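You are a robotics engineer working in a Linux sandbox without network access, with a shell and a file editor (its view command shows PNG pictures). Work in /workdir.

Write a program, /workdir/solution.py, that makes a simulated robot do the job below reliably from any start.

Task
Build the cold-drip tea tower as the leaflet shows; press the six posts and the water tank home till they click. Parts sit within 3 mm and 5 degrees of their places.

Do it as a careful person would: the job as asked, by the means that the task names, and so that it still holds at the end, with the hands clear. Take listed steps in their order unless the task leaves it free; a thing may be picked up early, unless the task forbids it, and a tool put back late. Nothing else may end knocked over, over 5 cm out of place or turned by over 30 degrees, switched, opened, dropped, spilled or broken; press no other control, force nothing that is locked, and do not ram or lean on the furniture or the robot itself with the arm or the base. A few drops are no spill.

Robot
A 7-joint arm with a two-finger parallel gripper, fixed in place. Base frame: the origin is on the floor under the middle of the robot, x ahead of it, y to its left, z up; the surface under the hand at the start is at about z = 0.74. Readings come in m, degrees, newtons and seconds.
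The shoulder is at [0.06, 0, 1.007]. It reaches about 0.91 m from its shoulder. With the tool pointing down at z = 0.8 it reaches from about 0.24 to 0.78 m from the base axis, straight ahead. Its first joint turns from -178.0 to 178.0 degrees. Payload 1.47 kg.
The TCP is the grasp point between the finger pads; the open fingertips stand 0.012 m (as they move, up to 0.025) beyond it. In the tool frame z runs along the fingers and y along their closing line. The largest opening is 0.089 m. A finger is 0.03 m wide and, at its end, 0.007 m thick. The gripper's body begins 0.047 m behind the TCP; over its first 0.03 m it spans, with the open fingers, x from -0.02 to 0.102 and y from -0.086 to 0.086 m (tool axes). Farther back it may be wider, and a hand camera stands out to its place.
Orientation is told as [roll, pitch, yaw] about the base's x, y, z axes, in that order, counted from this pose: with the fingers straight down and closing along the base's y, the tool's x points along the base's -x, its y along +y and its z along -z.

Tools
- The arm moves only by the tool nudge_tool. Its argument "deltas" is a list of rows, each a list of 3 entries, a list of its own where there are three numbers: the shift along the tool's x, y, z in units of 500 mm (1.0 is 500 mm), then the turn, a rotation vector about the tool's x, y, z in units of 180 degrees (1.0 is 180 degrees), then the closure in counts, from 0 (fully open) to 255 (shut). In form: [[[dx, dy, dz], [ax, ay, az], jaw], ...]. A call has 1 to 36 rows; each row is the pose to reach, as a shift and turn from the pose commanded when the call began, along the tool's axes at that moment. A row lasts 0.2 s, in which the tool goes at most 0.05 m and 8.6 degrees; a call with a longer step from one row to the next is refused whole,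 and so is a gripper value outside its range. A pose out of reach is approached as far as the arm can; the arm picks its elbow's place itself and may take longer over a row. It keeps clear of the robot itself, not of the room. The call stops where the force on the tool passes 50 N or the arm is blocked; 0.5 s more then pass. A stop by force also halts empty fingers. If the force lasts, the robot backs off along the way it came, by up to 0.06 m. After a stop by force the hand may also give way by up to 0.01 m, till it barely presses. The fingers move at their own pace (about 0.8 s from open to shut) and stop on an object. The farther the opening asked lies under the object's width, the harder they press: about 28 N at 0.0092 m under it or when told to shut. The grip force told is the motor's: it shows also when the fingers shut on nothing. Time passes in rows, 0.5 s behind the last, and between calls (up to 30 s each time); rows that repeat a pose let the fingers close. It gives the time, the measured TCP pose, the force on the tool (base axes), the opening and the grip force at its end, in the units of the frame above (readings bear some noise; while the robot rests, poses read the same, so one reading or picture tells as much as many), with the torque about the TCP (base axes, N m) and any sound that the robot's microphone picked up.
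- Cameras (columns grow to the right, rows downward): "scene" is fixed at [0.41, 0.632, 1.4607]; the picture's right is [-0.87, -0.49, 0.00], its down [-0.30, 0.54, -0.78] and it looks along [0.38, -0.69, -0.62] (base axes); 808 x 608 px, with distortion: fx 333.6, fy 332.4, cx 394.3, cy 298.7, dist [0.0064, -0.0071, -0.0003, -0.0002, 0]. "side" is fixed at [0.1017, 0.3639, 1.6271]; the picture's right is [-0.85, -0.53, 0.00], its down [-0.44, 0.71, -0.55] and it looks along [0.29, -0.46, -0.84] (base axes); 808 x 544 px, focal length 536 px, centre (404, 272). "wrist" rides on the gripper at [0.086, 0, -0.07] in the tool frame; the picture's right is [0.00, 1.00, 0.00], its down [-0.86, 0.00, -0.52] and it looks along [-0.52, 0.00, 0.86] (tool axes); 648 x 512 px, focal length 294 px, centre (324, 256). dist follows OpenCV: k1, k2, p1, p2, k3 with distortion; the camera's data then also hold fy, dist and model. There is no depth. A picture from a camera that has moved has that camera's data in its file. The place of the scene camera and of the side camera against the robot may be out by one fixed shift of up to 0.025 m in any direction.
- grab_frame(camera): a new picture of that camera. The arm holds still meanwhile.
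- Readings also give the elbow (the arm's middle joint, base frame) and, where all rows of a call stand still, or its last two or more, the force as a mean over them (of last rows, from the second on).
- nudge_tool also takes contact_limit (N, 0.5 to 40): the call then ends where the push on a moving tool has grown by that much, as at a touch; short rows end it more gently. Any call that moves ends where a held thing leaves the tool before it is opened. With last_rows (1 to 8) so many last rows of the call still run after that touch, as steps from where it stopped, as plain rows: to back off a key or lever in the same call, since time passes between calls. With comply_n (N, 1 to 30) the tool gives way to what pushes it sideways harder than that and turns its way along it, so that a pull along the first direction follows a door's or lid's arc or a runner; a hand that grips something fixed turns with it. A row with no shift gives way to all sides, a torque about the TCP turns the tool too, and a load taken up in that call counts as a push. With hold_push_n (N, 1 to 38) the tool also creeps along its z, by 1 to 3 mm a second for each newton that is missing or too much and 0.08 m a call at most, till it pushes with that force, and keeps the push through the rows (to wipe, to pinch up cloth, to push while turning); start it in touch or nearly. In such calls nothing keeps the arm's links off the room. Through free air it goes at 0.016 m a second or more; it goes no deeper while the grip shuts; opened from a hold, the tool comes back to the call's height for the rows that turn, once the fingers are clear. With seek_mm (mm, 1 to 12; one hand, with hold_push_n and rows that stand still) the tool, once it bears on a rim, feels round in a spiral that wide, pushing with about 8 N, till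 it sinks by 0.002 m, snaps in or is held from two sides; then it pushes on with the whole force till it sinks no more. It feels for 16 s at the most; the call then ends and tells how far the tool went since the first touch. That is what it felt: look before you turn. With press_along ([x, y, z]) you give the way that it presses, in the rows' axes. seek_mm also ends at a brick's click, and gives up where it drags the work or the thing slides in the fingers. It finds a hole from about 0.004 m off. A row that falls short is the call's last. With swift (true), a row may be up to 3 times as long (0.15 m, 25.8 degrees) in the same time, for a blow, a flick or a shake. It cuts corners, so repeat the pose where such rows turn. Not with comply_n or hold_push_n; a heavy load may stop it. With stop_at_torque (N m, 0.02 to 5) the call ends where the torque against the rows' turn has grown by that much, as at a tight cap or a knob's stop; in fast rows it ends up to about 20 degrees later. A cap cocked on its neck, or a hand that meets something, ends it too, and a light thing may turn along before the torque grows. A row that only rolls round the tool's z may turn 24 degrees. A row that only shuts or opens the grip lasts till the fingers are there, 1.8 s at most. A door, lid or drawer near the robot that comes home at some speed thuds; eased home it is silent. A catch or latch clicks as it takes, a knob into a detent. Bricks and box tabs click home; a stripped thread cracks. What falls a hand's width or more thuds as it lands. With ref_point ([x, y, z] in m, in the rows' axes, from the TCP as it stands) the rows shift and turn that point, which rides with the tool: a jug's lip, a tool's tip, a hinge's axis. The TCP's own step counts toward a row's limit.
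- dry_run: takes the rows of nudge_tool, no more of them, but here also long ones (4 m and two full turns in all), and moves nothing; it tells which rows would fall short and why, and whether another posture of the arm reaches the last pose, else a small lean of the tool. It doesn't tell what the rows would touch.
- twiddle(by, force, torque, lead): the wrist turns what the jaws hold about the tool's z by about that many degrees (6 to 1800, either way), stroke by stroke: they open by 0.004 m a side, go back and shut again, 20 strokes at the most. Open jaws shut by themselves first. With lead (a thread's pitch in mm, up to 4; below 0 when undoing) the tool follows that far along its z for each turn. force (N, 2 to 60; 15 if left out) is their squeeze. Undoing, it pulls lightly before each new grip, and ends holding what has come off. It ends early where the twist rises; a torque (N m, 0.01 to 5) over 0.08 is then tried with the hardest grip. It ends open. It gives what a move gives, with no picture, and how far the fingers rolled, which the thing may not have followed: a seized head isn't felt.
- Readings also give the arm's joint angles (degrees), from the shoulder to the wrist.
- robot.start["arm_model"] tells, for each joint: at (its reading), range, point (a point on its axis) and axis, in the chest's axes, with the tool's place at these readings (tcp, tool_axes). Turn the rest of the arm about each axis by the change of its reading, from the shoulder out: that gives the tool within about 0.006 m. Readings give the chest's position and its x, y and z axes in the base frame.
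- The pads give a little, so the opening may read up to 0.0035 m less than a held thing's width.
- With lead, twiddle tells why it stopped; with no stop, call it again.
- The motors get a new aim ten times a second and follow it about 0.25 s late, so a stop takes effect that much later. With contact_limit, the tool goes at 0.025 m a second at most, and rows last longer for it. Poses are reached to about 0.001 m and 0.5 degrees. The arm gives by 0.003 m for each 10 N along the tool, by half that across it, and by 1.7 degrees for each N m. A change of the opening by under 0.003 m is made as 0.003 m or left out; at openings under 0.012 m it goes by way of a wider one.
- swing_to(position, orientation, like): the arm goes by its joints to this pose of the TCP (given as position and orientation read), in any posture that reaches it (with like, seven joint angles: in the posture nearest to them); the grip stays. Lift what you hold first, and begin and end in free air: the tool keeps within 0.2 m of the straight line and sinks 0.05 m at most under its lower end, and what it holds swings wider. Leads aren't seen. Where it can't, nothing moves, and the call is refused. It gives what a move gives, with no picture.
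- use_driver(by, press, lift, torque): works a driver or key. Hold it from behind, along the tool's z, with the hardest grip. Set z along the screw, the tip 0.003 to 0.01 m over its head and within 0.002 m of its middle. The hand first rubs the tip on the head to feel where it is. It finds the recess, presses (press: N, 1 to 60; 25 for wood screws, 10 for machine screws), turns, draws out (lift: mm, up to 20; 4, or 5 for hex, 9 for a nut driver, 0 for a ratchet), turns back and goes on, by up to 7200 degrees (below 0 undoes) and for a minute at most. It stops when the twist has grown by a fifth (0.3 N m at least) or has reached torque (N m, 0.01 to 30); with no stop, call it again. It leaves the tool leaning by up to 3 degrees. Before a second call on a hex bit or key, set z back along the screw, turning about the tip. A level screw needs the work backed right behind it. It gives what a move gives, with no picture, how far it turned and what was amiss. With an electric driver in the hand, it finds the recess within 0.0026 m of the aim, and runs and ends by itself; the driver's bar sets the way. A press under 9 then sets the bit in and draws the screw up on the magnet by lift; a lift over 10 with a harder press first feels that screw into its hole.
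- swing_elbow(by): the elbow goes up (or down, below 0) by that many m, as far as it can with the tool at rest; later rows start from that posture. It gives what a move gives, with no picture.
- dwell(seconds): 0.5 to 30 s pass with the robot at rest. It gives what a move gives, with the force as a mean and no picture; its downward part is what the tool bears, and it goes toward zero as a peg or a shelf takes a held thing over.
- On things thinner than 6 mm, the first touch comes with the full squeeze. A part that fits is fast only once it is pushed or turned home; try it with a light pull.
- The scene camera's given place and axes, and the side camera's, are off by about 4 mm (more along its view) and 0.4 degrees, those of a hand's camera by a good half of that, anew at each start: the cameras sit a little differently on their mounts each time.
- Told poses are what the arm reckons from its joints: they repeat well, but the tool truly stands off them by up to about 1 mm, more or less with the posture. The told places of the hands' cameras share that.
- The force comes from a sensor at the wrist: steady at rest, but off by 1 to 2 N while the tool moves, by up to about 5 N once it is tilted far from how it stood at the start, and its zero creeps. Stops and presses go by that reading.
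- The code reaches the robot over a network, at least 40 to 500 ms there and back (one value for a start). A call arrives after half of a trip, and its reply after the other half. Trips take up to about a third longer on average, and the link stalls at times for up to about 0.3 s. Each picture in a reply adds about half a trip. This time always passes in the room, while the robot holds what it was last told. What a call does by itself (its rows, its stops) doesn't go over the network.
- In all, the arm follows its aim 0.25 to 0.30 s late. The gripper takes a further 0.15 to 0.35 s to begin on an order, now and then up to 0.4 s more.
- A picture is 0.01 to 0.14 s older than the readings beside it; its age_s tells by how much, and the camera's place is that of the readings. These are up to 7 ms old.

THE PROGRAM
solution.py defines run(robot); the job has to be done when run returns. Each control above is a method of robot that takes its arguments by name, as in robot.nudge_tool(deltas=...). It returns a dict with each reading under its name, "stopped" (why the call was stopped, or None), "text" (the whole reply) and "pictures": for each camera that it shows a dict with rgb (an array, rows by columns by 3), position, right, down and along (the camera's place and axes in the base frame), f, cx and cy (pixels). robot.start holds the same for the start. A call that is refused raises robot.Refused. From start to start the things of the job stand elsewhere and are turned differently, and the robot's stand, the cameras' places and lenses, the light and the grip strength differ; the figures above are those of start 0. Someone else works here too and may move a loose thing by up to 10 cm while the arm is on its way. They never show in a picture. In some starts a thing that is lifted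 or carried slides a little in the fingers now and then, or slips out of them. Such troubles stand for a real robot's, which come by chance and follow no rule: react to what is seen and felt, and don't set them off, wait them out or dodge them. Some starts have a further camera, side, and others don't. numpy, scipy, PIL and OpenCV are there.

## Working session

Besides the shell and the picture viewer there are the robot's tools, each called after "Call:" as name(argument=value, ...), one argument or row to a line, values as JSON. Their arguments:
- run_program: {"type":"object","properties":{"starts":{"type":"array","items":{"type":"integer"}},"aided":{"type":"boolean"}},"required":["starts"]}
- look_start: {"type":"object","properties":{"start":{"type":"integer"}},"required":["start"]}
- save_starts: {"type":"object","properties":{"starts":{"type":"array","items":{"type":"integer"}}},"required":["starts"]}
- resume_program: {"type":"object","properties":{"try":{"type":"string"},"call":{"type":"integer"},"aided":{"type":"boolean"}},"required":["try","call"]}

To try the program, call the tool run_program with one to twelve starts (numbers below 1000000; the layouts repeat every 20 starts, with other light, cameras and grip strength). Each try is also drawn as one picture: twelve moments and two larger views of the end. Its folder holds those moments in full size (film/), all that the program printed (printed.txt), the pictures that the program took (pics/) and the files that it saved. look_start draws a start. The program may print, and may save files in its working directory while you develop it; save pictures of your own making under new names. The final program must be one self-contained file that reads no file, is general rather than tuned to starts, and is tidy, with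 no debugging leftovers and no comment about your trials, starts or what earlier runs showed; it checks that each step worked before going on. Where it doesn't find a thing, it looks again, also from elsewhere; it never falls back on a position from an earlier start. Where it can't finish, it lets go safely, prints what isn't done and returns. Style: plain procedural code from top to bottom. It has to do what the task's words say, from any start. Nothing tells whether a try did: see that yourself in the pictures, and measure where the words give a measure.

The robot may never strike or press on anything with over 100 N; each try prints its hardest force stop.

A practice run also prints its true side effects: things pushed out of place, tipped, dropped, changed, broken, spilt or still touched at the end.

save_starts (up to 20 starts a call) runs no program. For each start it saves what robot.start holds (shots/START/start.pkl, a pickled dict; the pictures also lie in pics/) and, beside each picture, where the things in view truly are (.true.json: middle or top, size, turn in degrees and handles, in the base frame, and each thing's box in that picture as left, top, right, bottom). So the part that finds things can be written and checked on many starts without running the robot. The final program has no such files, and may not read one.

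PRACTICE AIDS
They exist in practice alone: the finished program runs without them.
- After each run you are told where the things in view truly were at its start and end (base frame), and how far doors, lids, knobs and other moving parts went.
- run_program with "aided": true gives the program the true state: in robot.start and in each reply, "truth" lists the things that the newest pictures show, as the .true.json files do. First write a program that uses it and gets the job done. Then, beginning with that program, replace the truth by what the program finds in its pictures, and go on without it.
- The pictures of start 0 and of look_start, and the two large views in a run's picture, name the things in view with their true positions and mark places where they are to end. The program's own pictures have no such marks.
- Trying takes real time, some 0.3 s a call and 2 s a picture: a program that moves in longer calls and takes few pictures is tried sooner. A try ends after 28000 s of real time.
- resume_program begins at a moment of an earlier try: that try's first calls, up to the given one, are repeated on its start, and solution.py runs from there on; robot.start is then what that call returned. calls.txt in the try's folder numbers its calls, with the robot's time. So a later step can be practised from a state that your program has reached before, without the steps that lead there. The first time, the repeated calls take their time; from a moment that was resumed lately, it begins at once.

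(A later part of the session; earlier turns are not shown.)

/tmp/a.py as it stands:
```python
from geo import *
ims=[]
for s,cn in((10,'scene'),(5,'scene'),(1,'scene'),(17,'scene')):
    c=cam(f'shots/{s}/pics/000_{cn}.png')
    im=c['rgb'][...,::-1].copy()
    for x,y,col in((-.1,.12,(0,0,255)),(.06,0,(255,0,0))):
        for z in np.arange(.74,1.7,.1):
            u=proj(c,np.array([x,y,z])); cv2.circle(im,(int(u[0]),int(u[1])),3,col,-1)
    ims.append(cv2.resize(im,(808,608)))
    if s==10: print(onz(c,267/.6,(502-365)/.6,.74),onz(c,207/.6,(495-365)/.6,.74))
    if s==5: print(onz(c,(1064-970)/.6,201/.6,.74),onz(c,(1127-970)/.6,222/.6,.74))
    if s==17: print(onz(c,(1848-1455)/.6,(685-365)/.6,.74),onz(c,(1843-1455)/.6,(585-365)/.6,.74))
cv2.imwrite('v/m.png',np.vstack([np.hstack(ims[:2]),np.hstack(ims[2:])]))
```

```bash
cd /workdir; ls; ls src; wc -l src/*; cat dev.py
```

```text
a.py
base.py
cal4.pkl
col.pkl
crops.py
dev.py
exp_assemble0.py
geo.py
gt.pkl
m1.py
m2.py
m3.py
main.py
meas.py
mont.py
p4.pkl
pics
runs
shots
show.py
solution.py
src
start0
tab.py
v
a_head.py
b_arm.py
c_shapes.py
d_sight.py
e_find.py
x_collect.py
   76 src/a_head.py
   90 src/b_arm.py
  179 src/c_shapes.py
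  124 src/d_sight.py
  192 src/e_find.py
   38 src/x_collect.py
  699 total
import glob,pickle,time,json,os,sys
_src=''.join(open(f).read() for f in sorted(glob.glob('/workdir/src/[a-w]_*.py')))
exec(compile(_src,'/workdir/main.py','exec')); open('/workdir/main.py','w').write(_src)
S.mount_error=np.eye(4); S.table=740.
learn_arm(pickle.load(open('/workdir/shots/0/start.pkl','rb')))
def mk(c,w=89.):
    v=make_view(c,w); v.rgb=c['rgb']; return v
def crop(v,parts,centre=None,half=60,size=320,screens=(),mask=False):
    centre=middle_of(parts[0]) if centre is None else centre
    uv,d=project(v,centre); k=size/2/(half*v.focal/d)
    M=np.array([[k,0,size/2-uv[0]*k],[0,k,size/2-uv[1]*k]])
    im=v.rgb[...,::-1].copy()
    if mask: im[...,2]=np.where(v.open==0,np.minimum(255,im[...,2]+60.),im[...,2])
    im=cv2.warpAffine(im,M,(size,size),flags=cv2.INTER_CUBIC)
    if parts:
      e=visible_edges(v,parts,list(screens))
      if len(e):
        o,w,_=match_edges(v,e,.7)
        for p,ww in zip(project(v,e[:,0])[0]@M[:,:2].T+M[:,2],w): cv2.circle(im,(int(p[0]*16),int(p[1]*16)),14,(0,255,0) if ww>.4 else (255,0,255),-1,cv2.LINE_AA,4)
    return im
def full(v,parts,screens=(),mask=True,k=1.):
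    im=v.rgb[...,::-1].copy()
    if mask: im[...,2]=np.where(v.open==0,np.minimum(255,im[...,2]+60.),im[...,2])
    im=cv2.resize(im,None,fx=k,fy=k,interpolation=cv2.INTER_CUBIC)
    if parts:
      e=visible_edges(v,parts,list(screens))
      if len(e):
        o,w,_=match_edges(v,e,.7)
        for p,ww in zip((project(v,e[:,0])[0]+.5)*k-.5,w): cv2.circle(im,(int(p[0]*16),int(p[1]*16)),10,(0,255,0) if ww>.4 else (255,0,255),-1,cv2.LINE_AA,4)
    return im
def sheet(ims,cols,name='v/m.png'):
    ims=list(ims)
    while len(ims)%cols: ims.append(0*ims[0])
    cv2.imwrite('/workdir/'+name,np.vstack([np.hstack(ims[i:i+cols]) for i in range(0,len(ims),cols)]))
def label(im,t): cv2.putText(im,t,(3,14),0,.45,(0,255,255),1); return im
np.set_printoptions(precision=2,suppress=True,linewidth=170)
NAMES={'tower foot':'foot','small carafe':'carafe','large oak shelf':'large shelf','amber brewing glass':'amber glass','steel infuser':'infuser','drip dish':'dish','small oak shelf':'small shelf','drip nozzle':'nozzle','tank lid':'lid','thick post':'thick post','thin post':'thin post','water tank':'tank'}
def load(n):
    d=glob.glob(f'/workdir/runs/0[01][09]_start{n}/data.pkl')[0]
    out,truth=pickle.load(open(d,'rb')); vs=[]
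    for tag,c,T,w in out:
        v=mk(c,w); v.tag=tag; vs.append(v)
    return vs,truth
```

```bash
cd /workdir; cat src/a_head.py src/b_arm.py src/c_shapes.py
```

```text
"""Builds the cold-drip tea tower.

Lengths are in mm, angles in degrees, and poses are 4x4 matrices in the base frame.
"""
from types import SimpleNamespace

import cv2
import numpy as np
from scipy import ndimage
from scipy.spatial.transform import Rotation

S = SimpleNamespace()  # what is known about the robot and the bench; run() fills it in


class Trouble(Exception):
    """A step did not work as intended."""


# ---------------------------------------------------------------- poses

UP = np.array([0.0, 0.0, 1.0])
HAND_DOWN = np.diag([-1.0, 1.0, -1.0, 1.0])


def pose(at=(0, 0, 0), turn=(0, 0, 0)):
    """Pose(s) from a place and a rotation vector."""
    at, turn = np.broadcast_arrays(np.array(at, float), np.array(turn, float))
    T = np.zeros(at.shape[:-1] + (4, 4))
    T[..., :3, :3] = Rotation.from_rotvec(np.radians(turn).reshape(-1, 3)).as_matrix().reshape(at.shape + (3,))
    T[..., :3, 3] = at
    T[..., 3, 3] = 1
    return T


def spin(angle):
    return pose(turn=np.multiply.outer(angle, UP))


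def pitch(angle):
    return pose(turn=np.multiply.outer(angle, (0, 1, 0)))


def inv(T):
    return np.linalg.inv(T)


def apply(T, points):
    return points @ np.swapaxes(T[..., :3, :3], -1, -2) + T[..., None, :3, 3]


def turn_of(T):
    """Rotation vector(s) of pose(s)."""
    vectors = Rotation.from_matrix(T[..., :3, :3].reshape(-1, 3, 3)).as_rotvec()
    return np.degrees(vectors).reshape(T.shape[:-2] + (3,))


def norm(vectors):
    return np.linalg.norm(vectors, axis=-1)


def unit(vectors):
    return vectors / (norm(vectors)[..., None] + 1e-9)


def angle_between(a, b):
    return np.degrees(np.arccos(np.clip((unit(a) * unit(b)).sum(-1), -1, 1)))


def heading(angle):
    """Level unit vector(s)."""
    angle = np.radians(angle)
    return np.stack([np.cos(angle), np.sin(angle), 0 * angle], -1)


def bearing(vectors):
    return np.degrees(np.arctan2(vectors[..., 1], vectors[..., 0]))


# ---------------------------------------------------------------- the arm

WRIST_CAMERA = pose((86, 0, -70.3)) @ pitch(-31.13) @ spin(90)
FULL_OPENING = 89.0


def learn_arm(start):
    model = start["arm_model"]
    S.zero = np.array(model["at"])
    S.limits = np.array(model["range"]) + (4, -4)
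    S.limits[3, 0] = 32  # keeps the elbow bent
    chest = 1000 * np.array(start["chest position"])
    S.pivots = 1000 * np.array(model["point"]) + chest
    S.axes = unit(np.array(model["axis"]))
    S.twists = np.zeros((7, 4, 4))
    S.twists[:, :3, :3] = np.cross(np.eye(3), S.axes[:, None])
    S.twists[:, :3, 3] = np.cross(S.pivots, S.axes)
    S.tool_at_zero = pose(1000 * np.array(model["tcp"]) + chest)
    S.tool_at_zero[:3, :3] = Rotation.from_matrix(np.array(model["tool_axes"]).T).as_matrix()
    S.shoulder = S.pivots[1]


def forward(q):
    """Tool pose, joint places and joint axes for joint angles of any leading shape."""
    angles = np.radians(q - S.zero)[..., None, None]
    turns = np.eye(4) + np.sin(angles) * S.twists + (1 - np.cos(angles)) * (S.twists @ S.twists)
    for j in range(1, 7):
        turns[..., j, :, :] = turns[..., j - 1, :, :] @ turns[..., j, :, :]
    pivots = (turns[..., :3, :3] @ S.pivots[..., None])[..., 0] + turns[..., :3, 3]
    axes = (turns[..., :3, :3] @ S.axes[..., None])[..., 0]
    return turns[..., 6, :, :] @ S.tool_at_zero, pivots, axes


def solve_from(targets, q):
    """Joint angles near q for each target, and whether they reach it."""
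    q = np.array(np.broadcast_to(q, (len(targets), 7)), float)
    ease = np.array([1, 1, 0.3, 1, 1, 1, 1])
    missing = np.arange(len(q))
    for _ in range(40):
        tool, pivots, axes = forward(q[missing])
        turn = np.radians(turn_of(targets[missing] @ inv(tool)))
        error = np.hstack([targets[missing, :3, 3] - tool[:, :3, 3], 300 * turn])
        J = np.concatenate([np.cross(axes, tool[:, None, :3, 3] - pivots), 300 * axes], 2) * ease[:, None]
        step = ease * (J @ np.linalg.solve(np.swapaxes(J, 1, 2) @ J + 100 * np.eye(6), error[..., None]))[..., 0]
        step /= np.maximum(1, np.abs(step).max(1, keepdims=True) / 0.4)
        q[missing] = np.clip(q[missing] + np.degrees(step), *S.limits.T)
        missing = missing[norm(error) > 0.5]
        if not len(missing):
            break
    return q, ~np.isin(np.arange(len(q)), missing)


def strain(q):
    """How awkward a posture is: near the joints' ends, twisted or stretched out."""
    twist = (q[..., 2] / 90) ** 2 + (q[..., 4] / 120) ** 2 + (q[..., 6] / 150) ** 6
    return twist + (np.maximum(0, 50 - q[..., 3]) / 20) ** 2 + (np.maximum(0, q[..., 3] - 150) / 20) ** 2


def solve(targets):
    """The easiest posture for each target, and its strain (infinite where there is none)."""
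    count = len(targets)
    seeds = np.tile([0.0, 10, 0, 100, 0, 60, 0], (2, count, 1))
    seeds[..., 0] = bearing(targets[:, :3, 3] - 200 * targets[:, :3, 2] - S.shoulder)
    roll = turn_of(inv(forward(seeds[0])[0]) @ targets)[:, 2]
    seeds[..., 6] = np.clip([roll, roll - 360 * np.sign(roll)], -160, 160)
    q, reached = solve_from(np.tile(targets, (2, 1, 1)), seeds.reshape(-1, 7))
    cost = np.where(reached, strain(q), np.inf).reshape(2, count)
    return q.reshape(2, count, 7)[cost.argmin(0), np.arange(count)], cost.min(0)


def note(reply):
    """Keeps the readings of a reply."""
    S.tool = pose(1000 * np.array(reply["position"]))
    S.tool[:3, :3] = Rotation.from_euler("xyz", reply["orientation"], degrees=True).as_matrix() @ HAND_DOWN[:3, :3]
    S.q = np.array(reply["joint angles"])
    S.opening = 1000 * reply["opening"]
    S.force = np.array(reply["force"])
    S.clicks += "snap" in str(reply.get("heard"))
    return reply


def swing(q):
    """Moves the joints straight to q."""
    target = forward(q)[0]
    angles = Rotation.from_matrix((target @ HAND_DOWN)[:3, :3]).as_euler("xyz", degrees=True)
    reply = note(S.robot.swing_to(position=(target[:3, 3] / 1000).tolist(), orientation=angles.tolist(), like=q.tolist()))
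    S.aim = S.tool if reply["stopped"] else target
    return reply


# ---------------------------------------------------------------- the parts' shapes

# Turned parts: corners (radius, height) from the bottom up and back to the axis,
# and one letter per stretch between them for what it is made of.
SKINS = dict(o="oak", w="walnut", b="brass", a="amber", s="steel", u="blue", k="cork", h="white", d="dark", g="glass")
OUTLINES = {
    "foot": ([(0, 0), (86, 0), (86, 22), (27.4, 22), (27.4, 15), (0, 15)], "ooooo"),
    "carafe": ([(0, 0), (26.5, 0), (26.5, 45), (19.7, 61.5), (19.8, 72), (21, 78), (0, 78)], "gggkg-"),
    "thick post": ([(0, 0), (6, 0), (6, 10), (10.5, 10), (10.5, 108.3), (3.5, 108.3), (3.5, 118), (1.8, 122), (0, 122)],
                   "wwwwwbbb"),
    "thin post": ([(0, 0), (4.5, 0), (4.5, 10), (7.5, 10), (7.5, 92.3), (3.5, 92.3), (3.5, 102), (1.8, 106), (0, 106)],
                  "wwwwwbbb"),
    "amber glass": ([(0, 0), (13.8, 0), (13.8, 22), (26, 22), (26, 70), (23.2, 70), (23.2, 26.4), (11.6, 26), (0, 26)],
                    "-aaaaaa-"),
    "infuser": ([(0, 0), (22.5, 0), (22.5, 35), (27, 35), (27, 47), (24.5, 47), (24.3, 38), (20.4, 38), (20.4, 3), (0, 3)],
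                "sssssssss"),
    "dish": ([(0, 0), (23.7, 0), (23.7, 7.5), (26.9, 7.5), (26.8, 16.8), (2.8, 8.2), (0, 8.2)], "uuuuud"),
    "nozzle": ([(0, 0), (3, 0), (7, 9), (7, 21), (14.9, 21), (14.9, 42), (8.35, 42), (8.35, 28), (0, 28)], "bbbbbbbb"),
    "tank": ([(0, 0), (7.9, 0), (7.9, 12.5), (29, 21.8), (29.2, 63.8), (29.2, 70), (0, 70)], "ggggh-"),
    "lid": ([(0, 0), (25.3, 0), (25.3, 7.5), (29.4, 7.5), (29.4, 11.3), (7.3, 13), (8.8, 24.5), (7.5, 27), (0, 27)],
            "wwwwwbbb"),
}
KNOB = ([(0, 21), (4.7, 21), (4.7, 27), (0, 27)], "ddd")
KNOB_POSE = pose((0, 0, 27)) @ pitch(90)
# Shelves: radius of the hub, and distance to the middle of an arm's round end.
SHELVES = {"large shelf": (33, 70), "small shelf": (26, 47)}
SHELF_HEIGHT, ARM_RADIUS = 15.0, 14.0
# Holes: distance from the axis, radius and the heights at which they show.
HOLES = {
    "foot": [(68, 6.35, [22])],
    "large shelf": [(0, 14.85, [0, 15]), (46, 4.8, [15]), (68, 4.2, [0, 15])],
    "small shelf": [(0, 7.85, [0, 15]), (46, 4.25, [0, 15])],
}
CLEAR = ("carafe", "tank")
FIELD_STEP, FIELD_MARGIN = 0.25, 40


def revolve(rows, count):
    """Copies of samples (each a few vectors) spread round the z axis."""
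    rows = np.array(rows, float)
    turns = spin(np.arange(count) * 360 / count)[:, None, :3, :3]
    return (rows @ np.swapaxes(turns, -1, -2)).reshape(-1, *rows.shape[1:])


def ring_count(radius):
    return int(np.clip(1.6 * radius, 12, 72))


def lathe(corners, skins):
    """Samples and distance function of a turned piece.

    An edge sample is a point, the edge's direction and the normals of the two faces that meet there.
    A face sample is a point, its normal, and comes with a skin.
    """
    corners = np.insert(np.array(corners, float), 1, 0, axis=1)
    ways = unit(np.diff(corners, axis=0))
    normals = np.cross((0, 1, 0), ways)
    edges, faces, face_skins = [], [], []
    for k, skin in enumerate(skins):
        start, end = corners[k:k + 2]
        if k and (skin != skins[k - 1] or ways[k] @ ways[k - 1] < 0.9):
            edges.append(revolve([[start, (0, 1, 0), normals[k - 1], normals[k] + 0.2 * ways[k] * (ways[k] @ ways[k - 1] > 0.9)]], ring_count(start[0])))
        count = int(np.ceil(norm(end - start) / 4))
        for point in start + (end - start) * (np.arange(count)[:, None] + 0.5) / count:
            if skin != "-":
                faces.append(revolve([[point, normals[k]]], int(np.ceil(1.5 * point[0])) + 2))
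                face_skins += [skin] * len(faces[-1])
                if abs(ways[k, 2]) > 0.3:
                    edges.append(revolve([[point, ways[k], *apply(spin(np.array([2.5, -2.5])), normals[k:k + 1])[:, 0]]], 72))
    low = -corners[:, 0].max() - FIELD_MARGIN, -FIELD_MARGIN
    size = np.array([-2 * low[0], corners[:, 2].max() + 2 * FIELD_MARGIN]) / FIELD_STEP
    section = np.vstack([corners[:, ::2], corners[::-1, ::2] * (-1, 1)])
    solid = cv2.fillPoly(np.zeros(size[::-1].astype(int), np.uint8), [np.int32(np.round((section - low) / FIELD_STEP))], 1)
    field = FIELD_STEP * (cv2.distanceTransform(1 - solid, cv2.DIST_L2, 0) - cv2.distanceTransform(solid, cv2.DIST_L2, 0))

    def distance(points):
        column = (np.hypot(points[..., 0], points[..., 1]) - low[0]) / FIELD_STEP + 0.5
        row = (points[..., 2] - low[1]) / FIELD_STEP + 0.5
        return field[np.clip(row, 0, len(field) - 1).astype(int), np.minimum(column, field.shape[1] - 1).astype(int)]

    return np.vstack(edges), np.vstack(faces), face_skins, distance


def shelf(hub, reach):
    """Samples and distance function of a three-armed shelf."""
    def flat_distance(points):
        radius = np.hypot(points[..., 0], points[..., 1])
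        arm = radius[..., None] * heading((bearing(points) + 60) % 120 - 60)
        return np.minimum(radius - hub, np.hypot(np.maximum(arm[..., 0] - reach, 0), arm[..., 1]) - ARM_RADIUS)

    def distance(points):
        both = np.stack([flat_distance(points), np.abs(points[..., 2] - SHELF_HEIGHT / 2) - SHELF_HEIGHT / 2], -1)
        return norm(np.maximum(both, 0)) + np.minimum(both.max(-1), 0)

    rim = [(hub * way, way) for way in heading(np.arange(4.0, 120, 8))]
    rim += [((reach, 0, 0) + ARM_RADIUS * way, way) for way in heading(np.arange(-90.0, 91, 18))]
    rim += [((x, side * ARM_RADIUS, 0), (0, side, 0)) for x in range(reach - 4, 0, -4) for side in (1, -1)]
    rim = revolve(rim, 3)
    points, out = rim[flat_distance(rim[:, 0]) > -0.01].transpose(1, 0, 2)
    grid = np.mgrid[-90:90:4, -90:90:4, :1].reshape(3, -1).T
    grid = grid[flat_distance(grid) < -1]
    edges, faces = [], []
    for height, way in ((0, -UP), (SHELF_HEIGHT, UP)):
        edges.append(np.stack([points + height * UP, np.cross(UP, out), out, way + 0 * out], 1))
        faces.append(np.stack([grid + height * UP, way + 0 * grid], 1))
        faces.append(np.stack([points + height * UP - 2 * way, out], 1))
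    faces = np.vstack(faces)
    return np.vstack(edges), faces, ["o"] * len(faces), distance


def make_shape(kind):
    edges, faces, skins, distance = shelf(*SHELVES[kind]) if kind in SHELVES else lathe(*OUTLINES[kind])
    skins = np.array(skins)
    for offset, radius, heights in HOLES.get(kind, []):
        for height in heights:
            ring = revolve([[(radius, 0, height), (0, 1, 0), UP if height else -UP, (-1, 0, 0)]], 24)
            ring[:, 0, 0] += offset
            edges = np.vstack([edges, revolve(ring, 3 if offset else 1)])
        for way in heading(np.array([0.0, 120, 240])):
            skins[norm((faces[:, 0] - offset * way)[:, :2]) < radius] = "d" if offset else "g"
    if kind == "nozzle":
        knob_edges, knob_faces, knob_skins, knob_distance = lathe(*KNOB)
        body_distance = distance
        edges = np.vstack([edges, carry(KNOB_POSE, knob_edges)])
        faces = np.vstack([faces, carry(KNOB_POSE, knob_faces)])
        skins = np.append(skins, knob_skins)

        def distance(points):
            return np.minimum(body_distance(points), knob_distance(apply(inv(KNOB_POSE), points)))

    middle = UP * faces[:, 0, 2].max() / 2
    return SimpleNamespace(edges=edges, faces=faces, skins=np.array([list(SKINS).index(s) for s in skins]),
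                           distance=distance, middle=middle, radius=norm(edges[:, 0] - middle).max())


def carry(T, samples):
    """Samples (a point and some directions each) moved by a pose."""
    moved = samples @ T[:3, :3].T
    moved[:, 0] += T[:3, 3]
    return moved


SHAPES = {kind: make_shape(kind) for kind in (*OUTLINES, *SHELVES)}


def make_part(kind, T):
    return SimpleNamespace(kind=kind, shape=SHAPES[kind], pose=T)


def middle_of(part):
    return apply(part.pose, part.shape.middle[None])[0]


def distance_to(parts, points):
    """Distance from points to the nearest of the parts, up to FIELD_MARGIN."""
    nearest = np.full(points.shape[:-1], float(FIELD_MARGIN))
    for part in parts:
        near = ((points - middle_of(part)) ** 2).sum(-1) < (part.shape.radius + FIELD_MARGIN) ** 2
        nearest[near] = np.minimum(nearest[near], part.shape.distance(apply(inv(part.pose), points[near])))
    return nearest


def fingertip(opening):
    """How far the fingertips stand beyond the TCP."""
    return np.sqrt(55.0 ** 2 - (opening / 2 - 9.0) ** 2) - 30.0


def hand_balls(opening):
    """The hand as balls (x, y, z, radius) in the tool frame."""
    y, z = opening / 2, fingertip(opening)
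    half = [(x, y + out, z - back, 2) for x in np.linspace(-13, 13, 5) for out in (2, 5.5) for back in (2, 7)]
    half += [(x, y + out, z - back, 4) for x in (-11, -4, 4, 11) for out in (4, 12) for back in (13, 21, 29, 37, 45)]
    half += [(0, y + 11, z - 52, 12), (0, y + 21, z - 61, 12), (0, y + 32, z - 72, 12), (0, (y + 30) / 2, (z - 110) / 2, 12)]
    half += [(3.5, out, height, 24) for out in (10, 30) for height in (-68, -95, -125)]
    half += [(97, 9, -82, 19)]
    whole = [(-42, 0, -100, 24), (55, 0, -110, 12), (75, 0, -98, 12), (0, 0, -165, 40), (0, -38, -168, 18), (0, 0, -205, 40)]
    return np.vstack([half, np.multiply(half, (1, -1, 1, 1)), whole])
```

```bash
cd /workdir; cat src/d_sight.py src/e_find.py; cat src/x_collect.py; cat a.py
```

```text
# ---------------------------------------------------------------- pictures and fitting

def make_view(picture, opening):
    """What the fitting needs of a wrist picture."""
    told = pose(1000 * np.array(picture["position"]))
    told[:3, :3] = Rotation.from_matrix(np.transpose([picture[k] for k in ("right", "down", "along")])).as_matrix()
    image = cv2.GaussianBlur(picture["rgb"].astype(np.float32), (0, 0), 0.7)
    level = 32 * (cv2.GaussianBlur(image.mean(2), (0, 0), 5)[..., None] + 40)
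    across, down = cv2.Scharr(image, -1, 1, 0) / level, cv2.Scharr(image, -1, 0, 1) / level
    slopes = np.dstack([(across ** 2 - down ** 2).sum(2), (2 * across * down).sum(2)])
    view = SimpleNamespace(told=told, tool=told @ inv(WRIST_CAMERA), image=image, slopes=slopes, focal=picture["f"],
                           centre=np.array([picture["cx"], picture["cy"]]) - 0.5, open=np.ones(image.shape[:2], np.uint8),
                           kept={})
    view.grain = np.median(np.sqrt(norm(slopes)))
    balls = hand_balls(opening)
    pixels, depths = project(view, apply(view.tool, balls[:, :3]))
    for pixel, depth, radius in zip(pixels, depths, balls[:, 3]):
        if depth > 2 * radius:
            cv2.circle(view.open, tuple(int(c) for c in pixel), int(view.focal * (radius + 1) / depth), 0, -1)
    return view


def camera_of(view):
    return view.told @ S.mount_error


def project(view, points):
    """Pixels and depths of points."""
    camera = camera_of(view)
    local = (points - camera[:3, 3]) @ camera[:3, :3]
    depths = local[..., 2]
    return view.centre + view.focal * local[..., :2] / np.maximum(depths, 1)[..., None], depths


def pick_pixels(image, pixels):
    """The image's values at pixels; beyond its border, those at the border."""
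    column = np.clip(pixels[..., 0] + 0.5, 0, image.shape[1] - 1).astype(int)
    return image[np.clip(pixels[..., 1] + 0.5, 0, image.shape[0] - 1).astype(int), column]


def in_sight(view, points):
    """Which points lie in the picture and clear of the hand."""
    pixels, depths = project(view, points)
    inside = (np.abs(pixels - view.centre) < view.centre - 4).all(-1) & (depths > 20)
    return inside & (pick_pixels(view.open, pixels) > 0)


def unhidden(view, points, screens):
    """Which points the camera sees past the given parts."""
    rays = unit(camera_of(view)[:3, 3] - points)
    steps = np.cumsum(np.linspace(1.5, 11, 36))
    screens = [part for part in screens if part.kind not in CLEAR]
    return in_sight(view, points) & (distance_to(screens, points[:, None] + steps[:, None] * rays[:, None]).min(1) > -0.6)


def visible_edges(view, parts, screens):
    """Points and directions of the parts' edges and outlines that show in the view."""
    found = []
    for part in parts:
        edges = carry(part.pose, part.shape.edges)
        facing = (edges[:, 2:] * (camera_of(view)[:3, 3] - edges[:, :1])).sum(-1) > 0
        smooth = (edges[:, 2] * edges[:, 3]).sum(-1) > 0.995
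        found.append(edges[np.where(smooth, facing[:, 0] != facing[:, 1], facing.any(1) | (part.kind in CLEAR)), :2])
    edges = np.vstack(found)
    return edges[unhidden(view, edges[:, 0], parts + screens)]


def match_edges(view, edges, spread):
    """For each edge sample: the pixel offset of the likeliest edge in the picture, its weight (0 to 1),
    and how the sample's own offset grows as it shifts in the room."""
    pixels, depths = project(view, edges[:, 0])
    along = unit(project(view, edges[:, 0] + 0.1 * edges[:, 1])[0] - pixels)
    normal = along[:, ::-1] * (1, -1)
    steps = np.arange(-2 * spread - 1, 2 * spread + 1.1, 0.5)
    line = np.float32(pixels[:, None] + steps[:, None] * normal[:, None])
    slopes = cv2.remap(view.slopes, line, None, cv2.INTER_CUBIC)
    double = np.stack([normal[:, 0] ** 2 - normal[:, 1] ** 2, 2 * normal[:, 0] * normal[:, 1]], -1)
    strength = np.sqrt(np.maximum((slopes * double[:, None]).sum(-1), 0))
    before, peak, after = strength[:, :-2], strength[:, 1:-1], strength[:, 2:]
    offsets = steps[1:-1] + 0.25 * (before - after) / np.minimum(before - 2 * peak + after, -1e-9)
    weights = (peak > np.maximum(before, after)) * peak ** 2 / (peak ** 2 + (3 * view.grain) ** 2)
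    weights = weights * np.exp(-0.5 * (offsets / spread) ** 2)
    best = np.arange(len(edges)), (weights * peak ** 0.5).argmax(1)
    pull = np.column_stack([view.focal * normal, -(normal * (pixels - view.centre)).sum(1)]) / depths[:, None]
    return np.where(weights[best] > 0, offsets[best], 0), weights[best], pull @ camera_of(view)[:3, :3].T


def levers(frame, points, pull):
    """How the offsets grow with a shift along, and a turn about, each of the frame's axes."""
    return np.hstack([pull @ frame[:3, :3], np.radians(np.cross(points - frame[:3, 3], pull)) @ frame[:3, :3]])


def refine(parts, views, frame, play, spreads=(3, 2, 1.4, 1, 0.7), screens=(), mount_play=1e-4):
    """Moves the parts as one till their edges lie on those in the views, and tells how well they do (0 to 1).

    play says how far they may be off along and about the frame's axes, mount_play the same for the camera's mount.
    """
    stiffness = 1 / np.append(play, mount_play * np.ones(6)) ** 2
    total, fit = np.zeros(12), 0.0
    for spread in spreads:
        shown = [(view, visible_edges(view, parts, list(screens))) for view in views]
        shown = [(view, edges) for view, edges in shown if len(edges)]
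        if sum(len(edges) for _, edges in shown) < 15:
            return 0.0
        for _ in range(2):
            rows, offsets, weights = [], [], []
            for view, edges in shown:
                offset, weight, pull = match_edges(view, edges, spread)
                rows.append(np.hstack([levers(frame, edges[:, 0], pull), -levers(camera_of(view), edges[:, 0], pull)]))
                offsets.append(offset)
                weights.append(weight)
            rows, offsets, weights = np.vstack(rows), np.hstack(offsets), np.hstack(weights)
            weighted = rows.T * weights / spread ** 2
            step = np.linalg.solve(weighted @ rows + np.diag(stiffness), weighted @ offsets - stiffness * total)
            total += step
            shift = frame @ pose(step[:3], step[3:6]) @ inv(frame)
            S.mount_error = S.mount_error @ pose(step[6:9], step[9:])
            for part in parts:
                part.pose = shift @ part.pose
            shown = [(view, carry(shift, edges)) for view, edges in shown]
            fit = weights.mean()
    return fit


# ---------------------------------------------------------------- finding the parts

# Colour of each skin against the bench's green, as (warmth, purpleness, brightness): middle and spread.
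TONES = dict(oak=((0.70, 0.07, -0.15), (0.10, 0.05, 0.30)), walnut=((0.60, 0.22, -0.80), (0.18, 0.07, 0.30)),
             brass=((1.20, -0.50, -0.30), (0.40, 0.22, 0.70)), amber=((0.90, 0.17, -0.50), (0.25, 0.09, 0.18)),
             steel=((0.03, 0.21, -0.25), (0.05, 0.04, 0.30)), blue=((-0.60, 0.48, -0.35), (0.25, 0.14, 0.50)),
             cork=((0.60, 0.08, -0.15), (0.18, 0.05, 0.22)), white=((0.06, 0.20, 0.50), (0.05, 0.05, 0.15)),
             dark=((0.50, 0.10, -1.40), (0.80, 0.40, 0.45)), glass=((0.00, 0.11, 0.08), (0.05, 0.035, 0.20)),
             bench=((0.00, 0.00, -0.15), (0.03, 0.025, 0.50)))
MARKS = {"foot": "oak", "large shelf": "oak", "small shelf": "oak", "thick post": "walnut", "thin post": "walnut",
         "lid": "walnut", "carafe": "cork", "amber glass": "amber", "infuser": "steel", "dish": "blue",
         "nozzle": "brass", "tank": "white"}
TILE, REACH = 60, 930


def tones_of(view):
    red, green, blue = np.log(view.image + 4).transpose(2, 0, 1)
    return np.dstack([red - blue, red + blue - 2 * green, green])


def learn_green(views):
    """The bench's colour: the commonest of the greens."""
    tones = np.vstack([tones_of(view)[::4, ::4][view.open[::4, ::4] > 0] for view in views])
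    tones = tones[(tones[:, 1] < -0.12) & (np.abs(tones[:, 0]) < 0.3)]
    if len(tones) < 2000:
        raise Trouble("the bench is not in sight")
    S.green = np.median(tones, 0)
    S.green = np.median(tones[norm((tones - S.green)[:, :2]) < 0.05], 0)


def likeness(view, skin):
    """How much each pixel looks like the skin (0 to 1); the hand and the border look like nothing."""
    if "tones" not in view.kept:
        tones = tones_of(view) - np.float32(S.green)
        bench = norm(tones[..., :2]) < 0.04
        if bench.mean() > 0.05:
            tones[..., 2] -= np.median(tones[bench, 2])
        view.kept["tones"] = tones
    if skin not in view.kept:
        middle, spread = np.float32(TONES[skin])
        off = (((view.kept["tones"] - middle) / spread) ** 2).sum(-1)
        view.kept[skin] = np.pad((view.open / (1 + (off / 5) ** 3))[1:-1, 1:-1], 1).astype(np.float16)
    return view.kept[skin]


def top_view(views, skin, spots, height):
    """The mean likeness to a skin over the views, at a height above each spot, and how many views see it."""
    total, seen = np.zeros((2,) + spots.shape[:-1])
    for view in views:
        points = spots + height * UP
        sees = in_sight(view, points)
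        total += sees * pick_pixels(likeness(view, skin), project(view, points)[0])
        seen += sees
    return total / np.maximum(seen, 1), seen


def attitudes(kind, any_way):
    """Ways in which a part can rest on the bench, or lean on something, as poses over the origin."""
    shape = SHAPES[kind]
    step = np.degrees(8 / shape.radius)
    if kind == "foot":
        turns = spin(np.arange(0, 120, 6.0))
    elif kind in SHELVES:
        turns = np.vstack([pitch(flip) @ spin(np.arange(0, 120, step)) for flip in (0, 180)])
        if any_way:
            turns = np.vstack([pose(turn=22 * way) @ turns for way in heading(np.arange(0.0, 360, 45))])
    else:
        hull = cv2.convexHull(np.float32(OUTLINES[kind][0]))[:, 0]
        sides = np.roll(hull, -1, 0) - hull
        tilts = np.round(bearing(sides[norm(sides) > 5]) / 3) * 3
        tilts = np.linspace(0, 180, int(120 / step) + 1) if any_way else {0, *np.abs(tilts[tilts != -90])}
        counts = [max(1, int(360 * np.sin(np.radians(tilt)) / step)) for tilt in tilts]
        turns = np.vstack([spin(np.arange(count) * 360 / count) @ pitch(tilt) for tilt, count in zip(tilts, counts)])
    poses = turns @ pose(-shape.middle)
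    poses[:, 2, 3] -= apply(poses, shape.edges[:, 0])[..., 2].min(1)
    return poses


def colour_scores(kind, poses, shifts, views):
    """How well the part's colours, and their absence round it, match the views: a score per pose and shift."""
    shape = SHAPES[kind]
    names = list(SKINS.values())
    plain = (shape.skins != names.index("dark")) | (kind != "nozzle")
    radial = (shape.faces[:, 0, :2] * shape.faces[:, 1, :2]).sum(1)
    chance = np.random.default_rng(0)
    scores = np.zeros((len(poses), len(shifts)))
    shares = np.bincount(shape.skins[plain]) ** 0.3
    for skin in np.flatnonzero(shares):
        chosen = chance.permutation(np.flatnonzero(shape.skins == skin))[:250]
        points, normals = apply(poses, shape.faces[chosen, 0]), shape.faces[chosen, 1] @ np.swapaxes(poses[:, :3, :3], 1, 2)
        for view in views:
            image = likeness(view, names[skin])
            facing = (normals * unit(camera_of(view)[:3, 3] - points)).sum(-1)
            rim = (np.abs(facing) < 0.3) & (radial[chosen] > -1)
            centre = points.mean((0, 1))
            moves = project(view, centre + shifts)[0] - project(view, centre)[0]
            moves = np.round(moves).astype(np.int32) @ np.int32([1, image.shape[1]])
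            for samples, usable, sign in ((points, (facing > 0.1) | (kind in CLEAR), 1), (points + 6 * normals, rim, -0.7)):
                order = np.argsort(~usable, axis=1, kind="stable")[:, :32]
                weights = np.take_along_axis(usable, order, 1).astype(np.float32)
                weights *= sign * shares[skin] / shares.sum() / np.maximum(weights.sum(1, keepdims=True), 4)
                pixels = project(view, np.take_along_axis(samples, order[..., None], 1))[0]
                index = np.round(pixels).astype(np.int32) @ np.int32([1, image.shape[1]])
                values = image.ravel().take(index[..., None] + moves, mode="clip")
                scores += (weights[:, None] @ values.astype(np.float32))[:, 0]
    return scores / len(views)


def best_views(views, point, radius, count):
    """The nearest views that show the space round a point."""
    probes = point + radius * np.vstack([0 * UP, heading(np.arange(0.0, 360, 45))])
    shown = np.array([in_sight(view, probes).mean() for view in views])
    costs = np.array([norm(camera_of(view)[:3, 3] - point) for view in views]) / (shown + 0.01) ** 2
    return [views[k] for k in np.argsort(costs)[:count] if shown[k] > 0.6]


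def tilt_of(T):
    return angle_between(T[..., :3, 2], UP)


def settle_on(part, views, screens):
    """Refines a loose part's pose and tells how well its edges fit."""
    def play(tilt):
        return 6, 6, 6, tilt, tilt, 6 if part.kind in HOLES or part.kind == "nozzle" else 0.01

    refine([part], views, part.pose @ pose(part.shape.middle), play(8), (4, 3, 2, 1.4), screens)
    if part.kind == "nozzle":
        turns = part.pose @ spin(np.arange(0.0, 360, 10))
        knobs = apply(turns, np.array([(x, y, 27) for x in (22, 26) for y in (-3, 0, 3)]))
        darkness = sum(pick_pixels(likeness(view, "dark") - likeness(view, "brass"), project(view, knobs)[0]).sum(1) for view in views)
        part.pose = turns[darkness.argmax()]
    level = min(tilt_of(part.pose), 180 - tilt_of(part.pose)) < 4
    if level:
        part.pose = levelled(part.pose, middle_of(part))
    return refine([part], views, part.pose @ pose(part.shape.middle), play(0.01 if level else 8), (2, 1.4, 1, 0.7), screens)


def levelled(T, pivot):
    """The pose turned about a point so that its z axis is plumb."""
    return pose(pivot) @ pose(turn=np.degrees(np.cross(T[:3, 2], UP * np.sign(T[2, 2])))) @ pose(-pivot) @ T


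def rate(part, views, screens):
    """Refines a guessed part and gives it a score from its edges and colours."""
    views = best_views(views, middle_of(part), part.shape.radius, 6)
    part.score = 0.0
    if views:
        edges = settle_on(part, views, screens)
        colours = colour_scores(part.kind, part.pose[None], np.zeros((1, 3)), views)[0, 0]
        sunk = max(0, S.table - apply(part.pose, part.shape.edges[:, 0])[:, 2].min() - 4)
        part.score = np.sqrt(edges * max(colours, 0)) * min(1, 0.6 + 0.2 * len(views)) - 0.02 * sunk
    return part.score


def overlaps(part, others):
    def inside(a, b):
        return (distance_to([b], apply(a.pose, a.shape.faces[::3, 0])) < 1).mean() > 0.15

    return any(inside(part, other) or inside(other, part) for other in others)


def search(kind, views, known, near=None, any_way=False):
    """The likeliest poses of a kind of part, over the whole bench or near a point, as scored parts."""
    centre, radius = (S.shoulder, REACH) if near is None else (near, 150)
    count = int(2 * radius / TILE) + 1
    steps = (np.arange(count * 10) + 0.5) * TILE / 10 - count * TILE / 2
    spots = np.stack(np.meshgrid(centre[0] + steps, centre[1] + steps, [S.table], indexing="ij"), -1)[:, :, 0]
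    marked = np.max([top_view(views, MARKS[kind], spots, height)[0] for height in (10, 30, 65)], 0)
    marked = ndimage.uniform_filter((marked > 0.3) * 1.0, 16)[5::10, 5::10] > 0.01
    bench = ndimage.uniform_filter(top_view(views, "bench", spots, 0)[0], 34)[5::10, 5::10] > 0.1
    tiles = spots[5::10, 5::10][marked & bench]
    poses = attitudes(kind, any_way)
    shifts = np.mgrid[-28:32:4, -28:32:4, :25:8].reshape(3, -1).T
    guesses = []
    for tile in tiles[norm((tiles - centre)[:, :2]) < radius]:
        chosen = best_views(views, tile + 30 * UP, 30, 4)
        if chosen:
            scores = colour_scores(kind, pose(tile) @ poses, shifts, chosen) - 0.002 * shifts[:, 2]
            for k in np.argsort(-scores.max(1))[:6]:
                guesses.append((scores[k].max(), make_part(kind, pose(tile + shifts[scores[k].argmax()]) @ poses[k])))
    tried, found = [], []
    for _, part in sorted(guesses, key=lambda guess: -guess[0]):
        beside = [axis for middle, axis in tried if norm(middle - middle_of(part)) < 25]
        if len(beside) < 5 and all(angle_between(axis, part.pose[:3, 2]) > 10 for axis in beside) and not overlaps(part, known):
            tried.append((middle_of(part), part.pose[:3, 2]))
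            if rate(part, views, known) > 0.1 and not overlaps(part, known):
                found.append(part)
            if len(tried) >= (30 if "post" in kind else 16):
                break
    return sorted(found, key=lambda part: -part.score)


def run(robot):
    import pickle,time
    S.robot=robot; S.clicks=0
    learn_arm(robot.start); note(robot.start); S.aim=S.tool
    out=[]; truth={}
    def snap(tag):
        r=robot.grab_frame(camera='wrist'); c=r['pictures']['wrist']
        out.append((tag,c,S.tool.copy(),S.opening))
        for t in r['truth']: truth[(t['name'],tuple(np.round(t['centre'],2)))]=t
    def visit(T,tag):
        q,c=solve(T[None])
        if not np.isfinite(c[0]): print('no ik',tag); return
        q0=S.q; n=int(np.ceil(np.abs((q[0]-q0)/[1,1,1,1,1,1,3]).max()/40))
        try:
            for k in range(1,n+1):
                t0=S.robot_clock if hasattr(S,'robot_clock') else 0
                r=swing(q0+(q[0]-q0)*k/n); S.robot_clock=r['clock']
                if r['stopped']: print(tag,'dev',(S.q-(q0+(q[0]-q0)*k/n)).round(),r['stopped'])
        except robot.Refused as e:
            print(tag,'refused',q[0].round()); return
        snap(tag)
    def over(az,r,z,t=31.1): return pose(S.shoulder*(1,1,0)+r*heading(az)+z*UP)@spin(az+180)@pitch(t)@HAND_DOWN@pose((-86,0,70))
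    up=S.tool.copy(); up[2,3]=max(up[2,3],1100)
    q,ok=solve_from(up[None],S.q); swing(q[0])
    a1=np.linspace(-85,105,9); a2=np.linspace(95,-75,8); note(robot.nudge_tool(deltas=[[[0,0,0],[0,0,0],215]]))
    if bearing(S.tool[:3,3]-S.shoulder)>12: a1,a2=a1[::-1],a2[::-1]
    for az in a1: visit(over(az,480,1190,15),'in')
    for az in a2: visit(over(az,670,1160),'out')
    f=1000*np.array([t for t in truth.values() if t['name']=='tower foot'][0]['centre'])
    az=bearing(f-S.shoulder)
    for d,tilt in ((0,31),(-100,0),(0,0),(100,0)):
        T=spin(az+180+d)@pitch(tilt)@HAND_DOWN; cam=T@WRIST_CAMERA
        T[:3,3]=f-270*cam[:3,2]-cam[:3,3]
        visit(T,'foot')
    print('clock',S.robot_clock,len(out))
    pickle.dump((out,list(truth.values())),open('data.pkl','wb'))
from dev import *
GT=pickle.load(open('gt.pkl','rb'))
for k in SHAPES: print(k,len(attitudes(k,False)),len(attitudes(k,True)),np.unique(tilt_of(attitudes(k,False)).round()),end='; ')
print()
for n in map(int,sys.argv[1:]):
    vs,_=load(n); vs=[v for v in vs if v.tag!='foot']; gt=[make_part(*a) for a in GT[n][0]]; S.mount_error=GT[n][1]; learn_green(vs)
    for k in SHAPES:
        t=time.time(); f=search(k,vs,[]); s=''
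        for p in f[:7]:
            d=[(norm(middle_of(p)-middle_of(g)),g) for g in gt]; d,g=min(d,key=lambda x:x[0])
            a=angle_between(p.pose[:3,2],g.pose[:3,2])
            s+=' %.2f%s'%(p.score,('*' if d<4 and a<6 else '(%.0f,%.0f)'%(d,a)) if g.kind==k and d<40 else '['+g.kind[:5]+']' if d<40 else '-')
        print(n,'%-12s %.0fs'%(k,time.time()-t),s)
```

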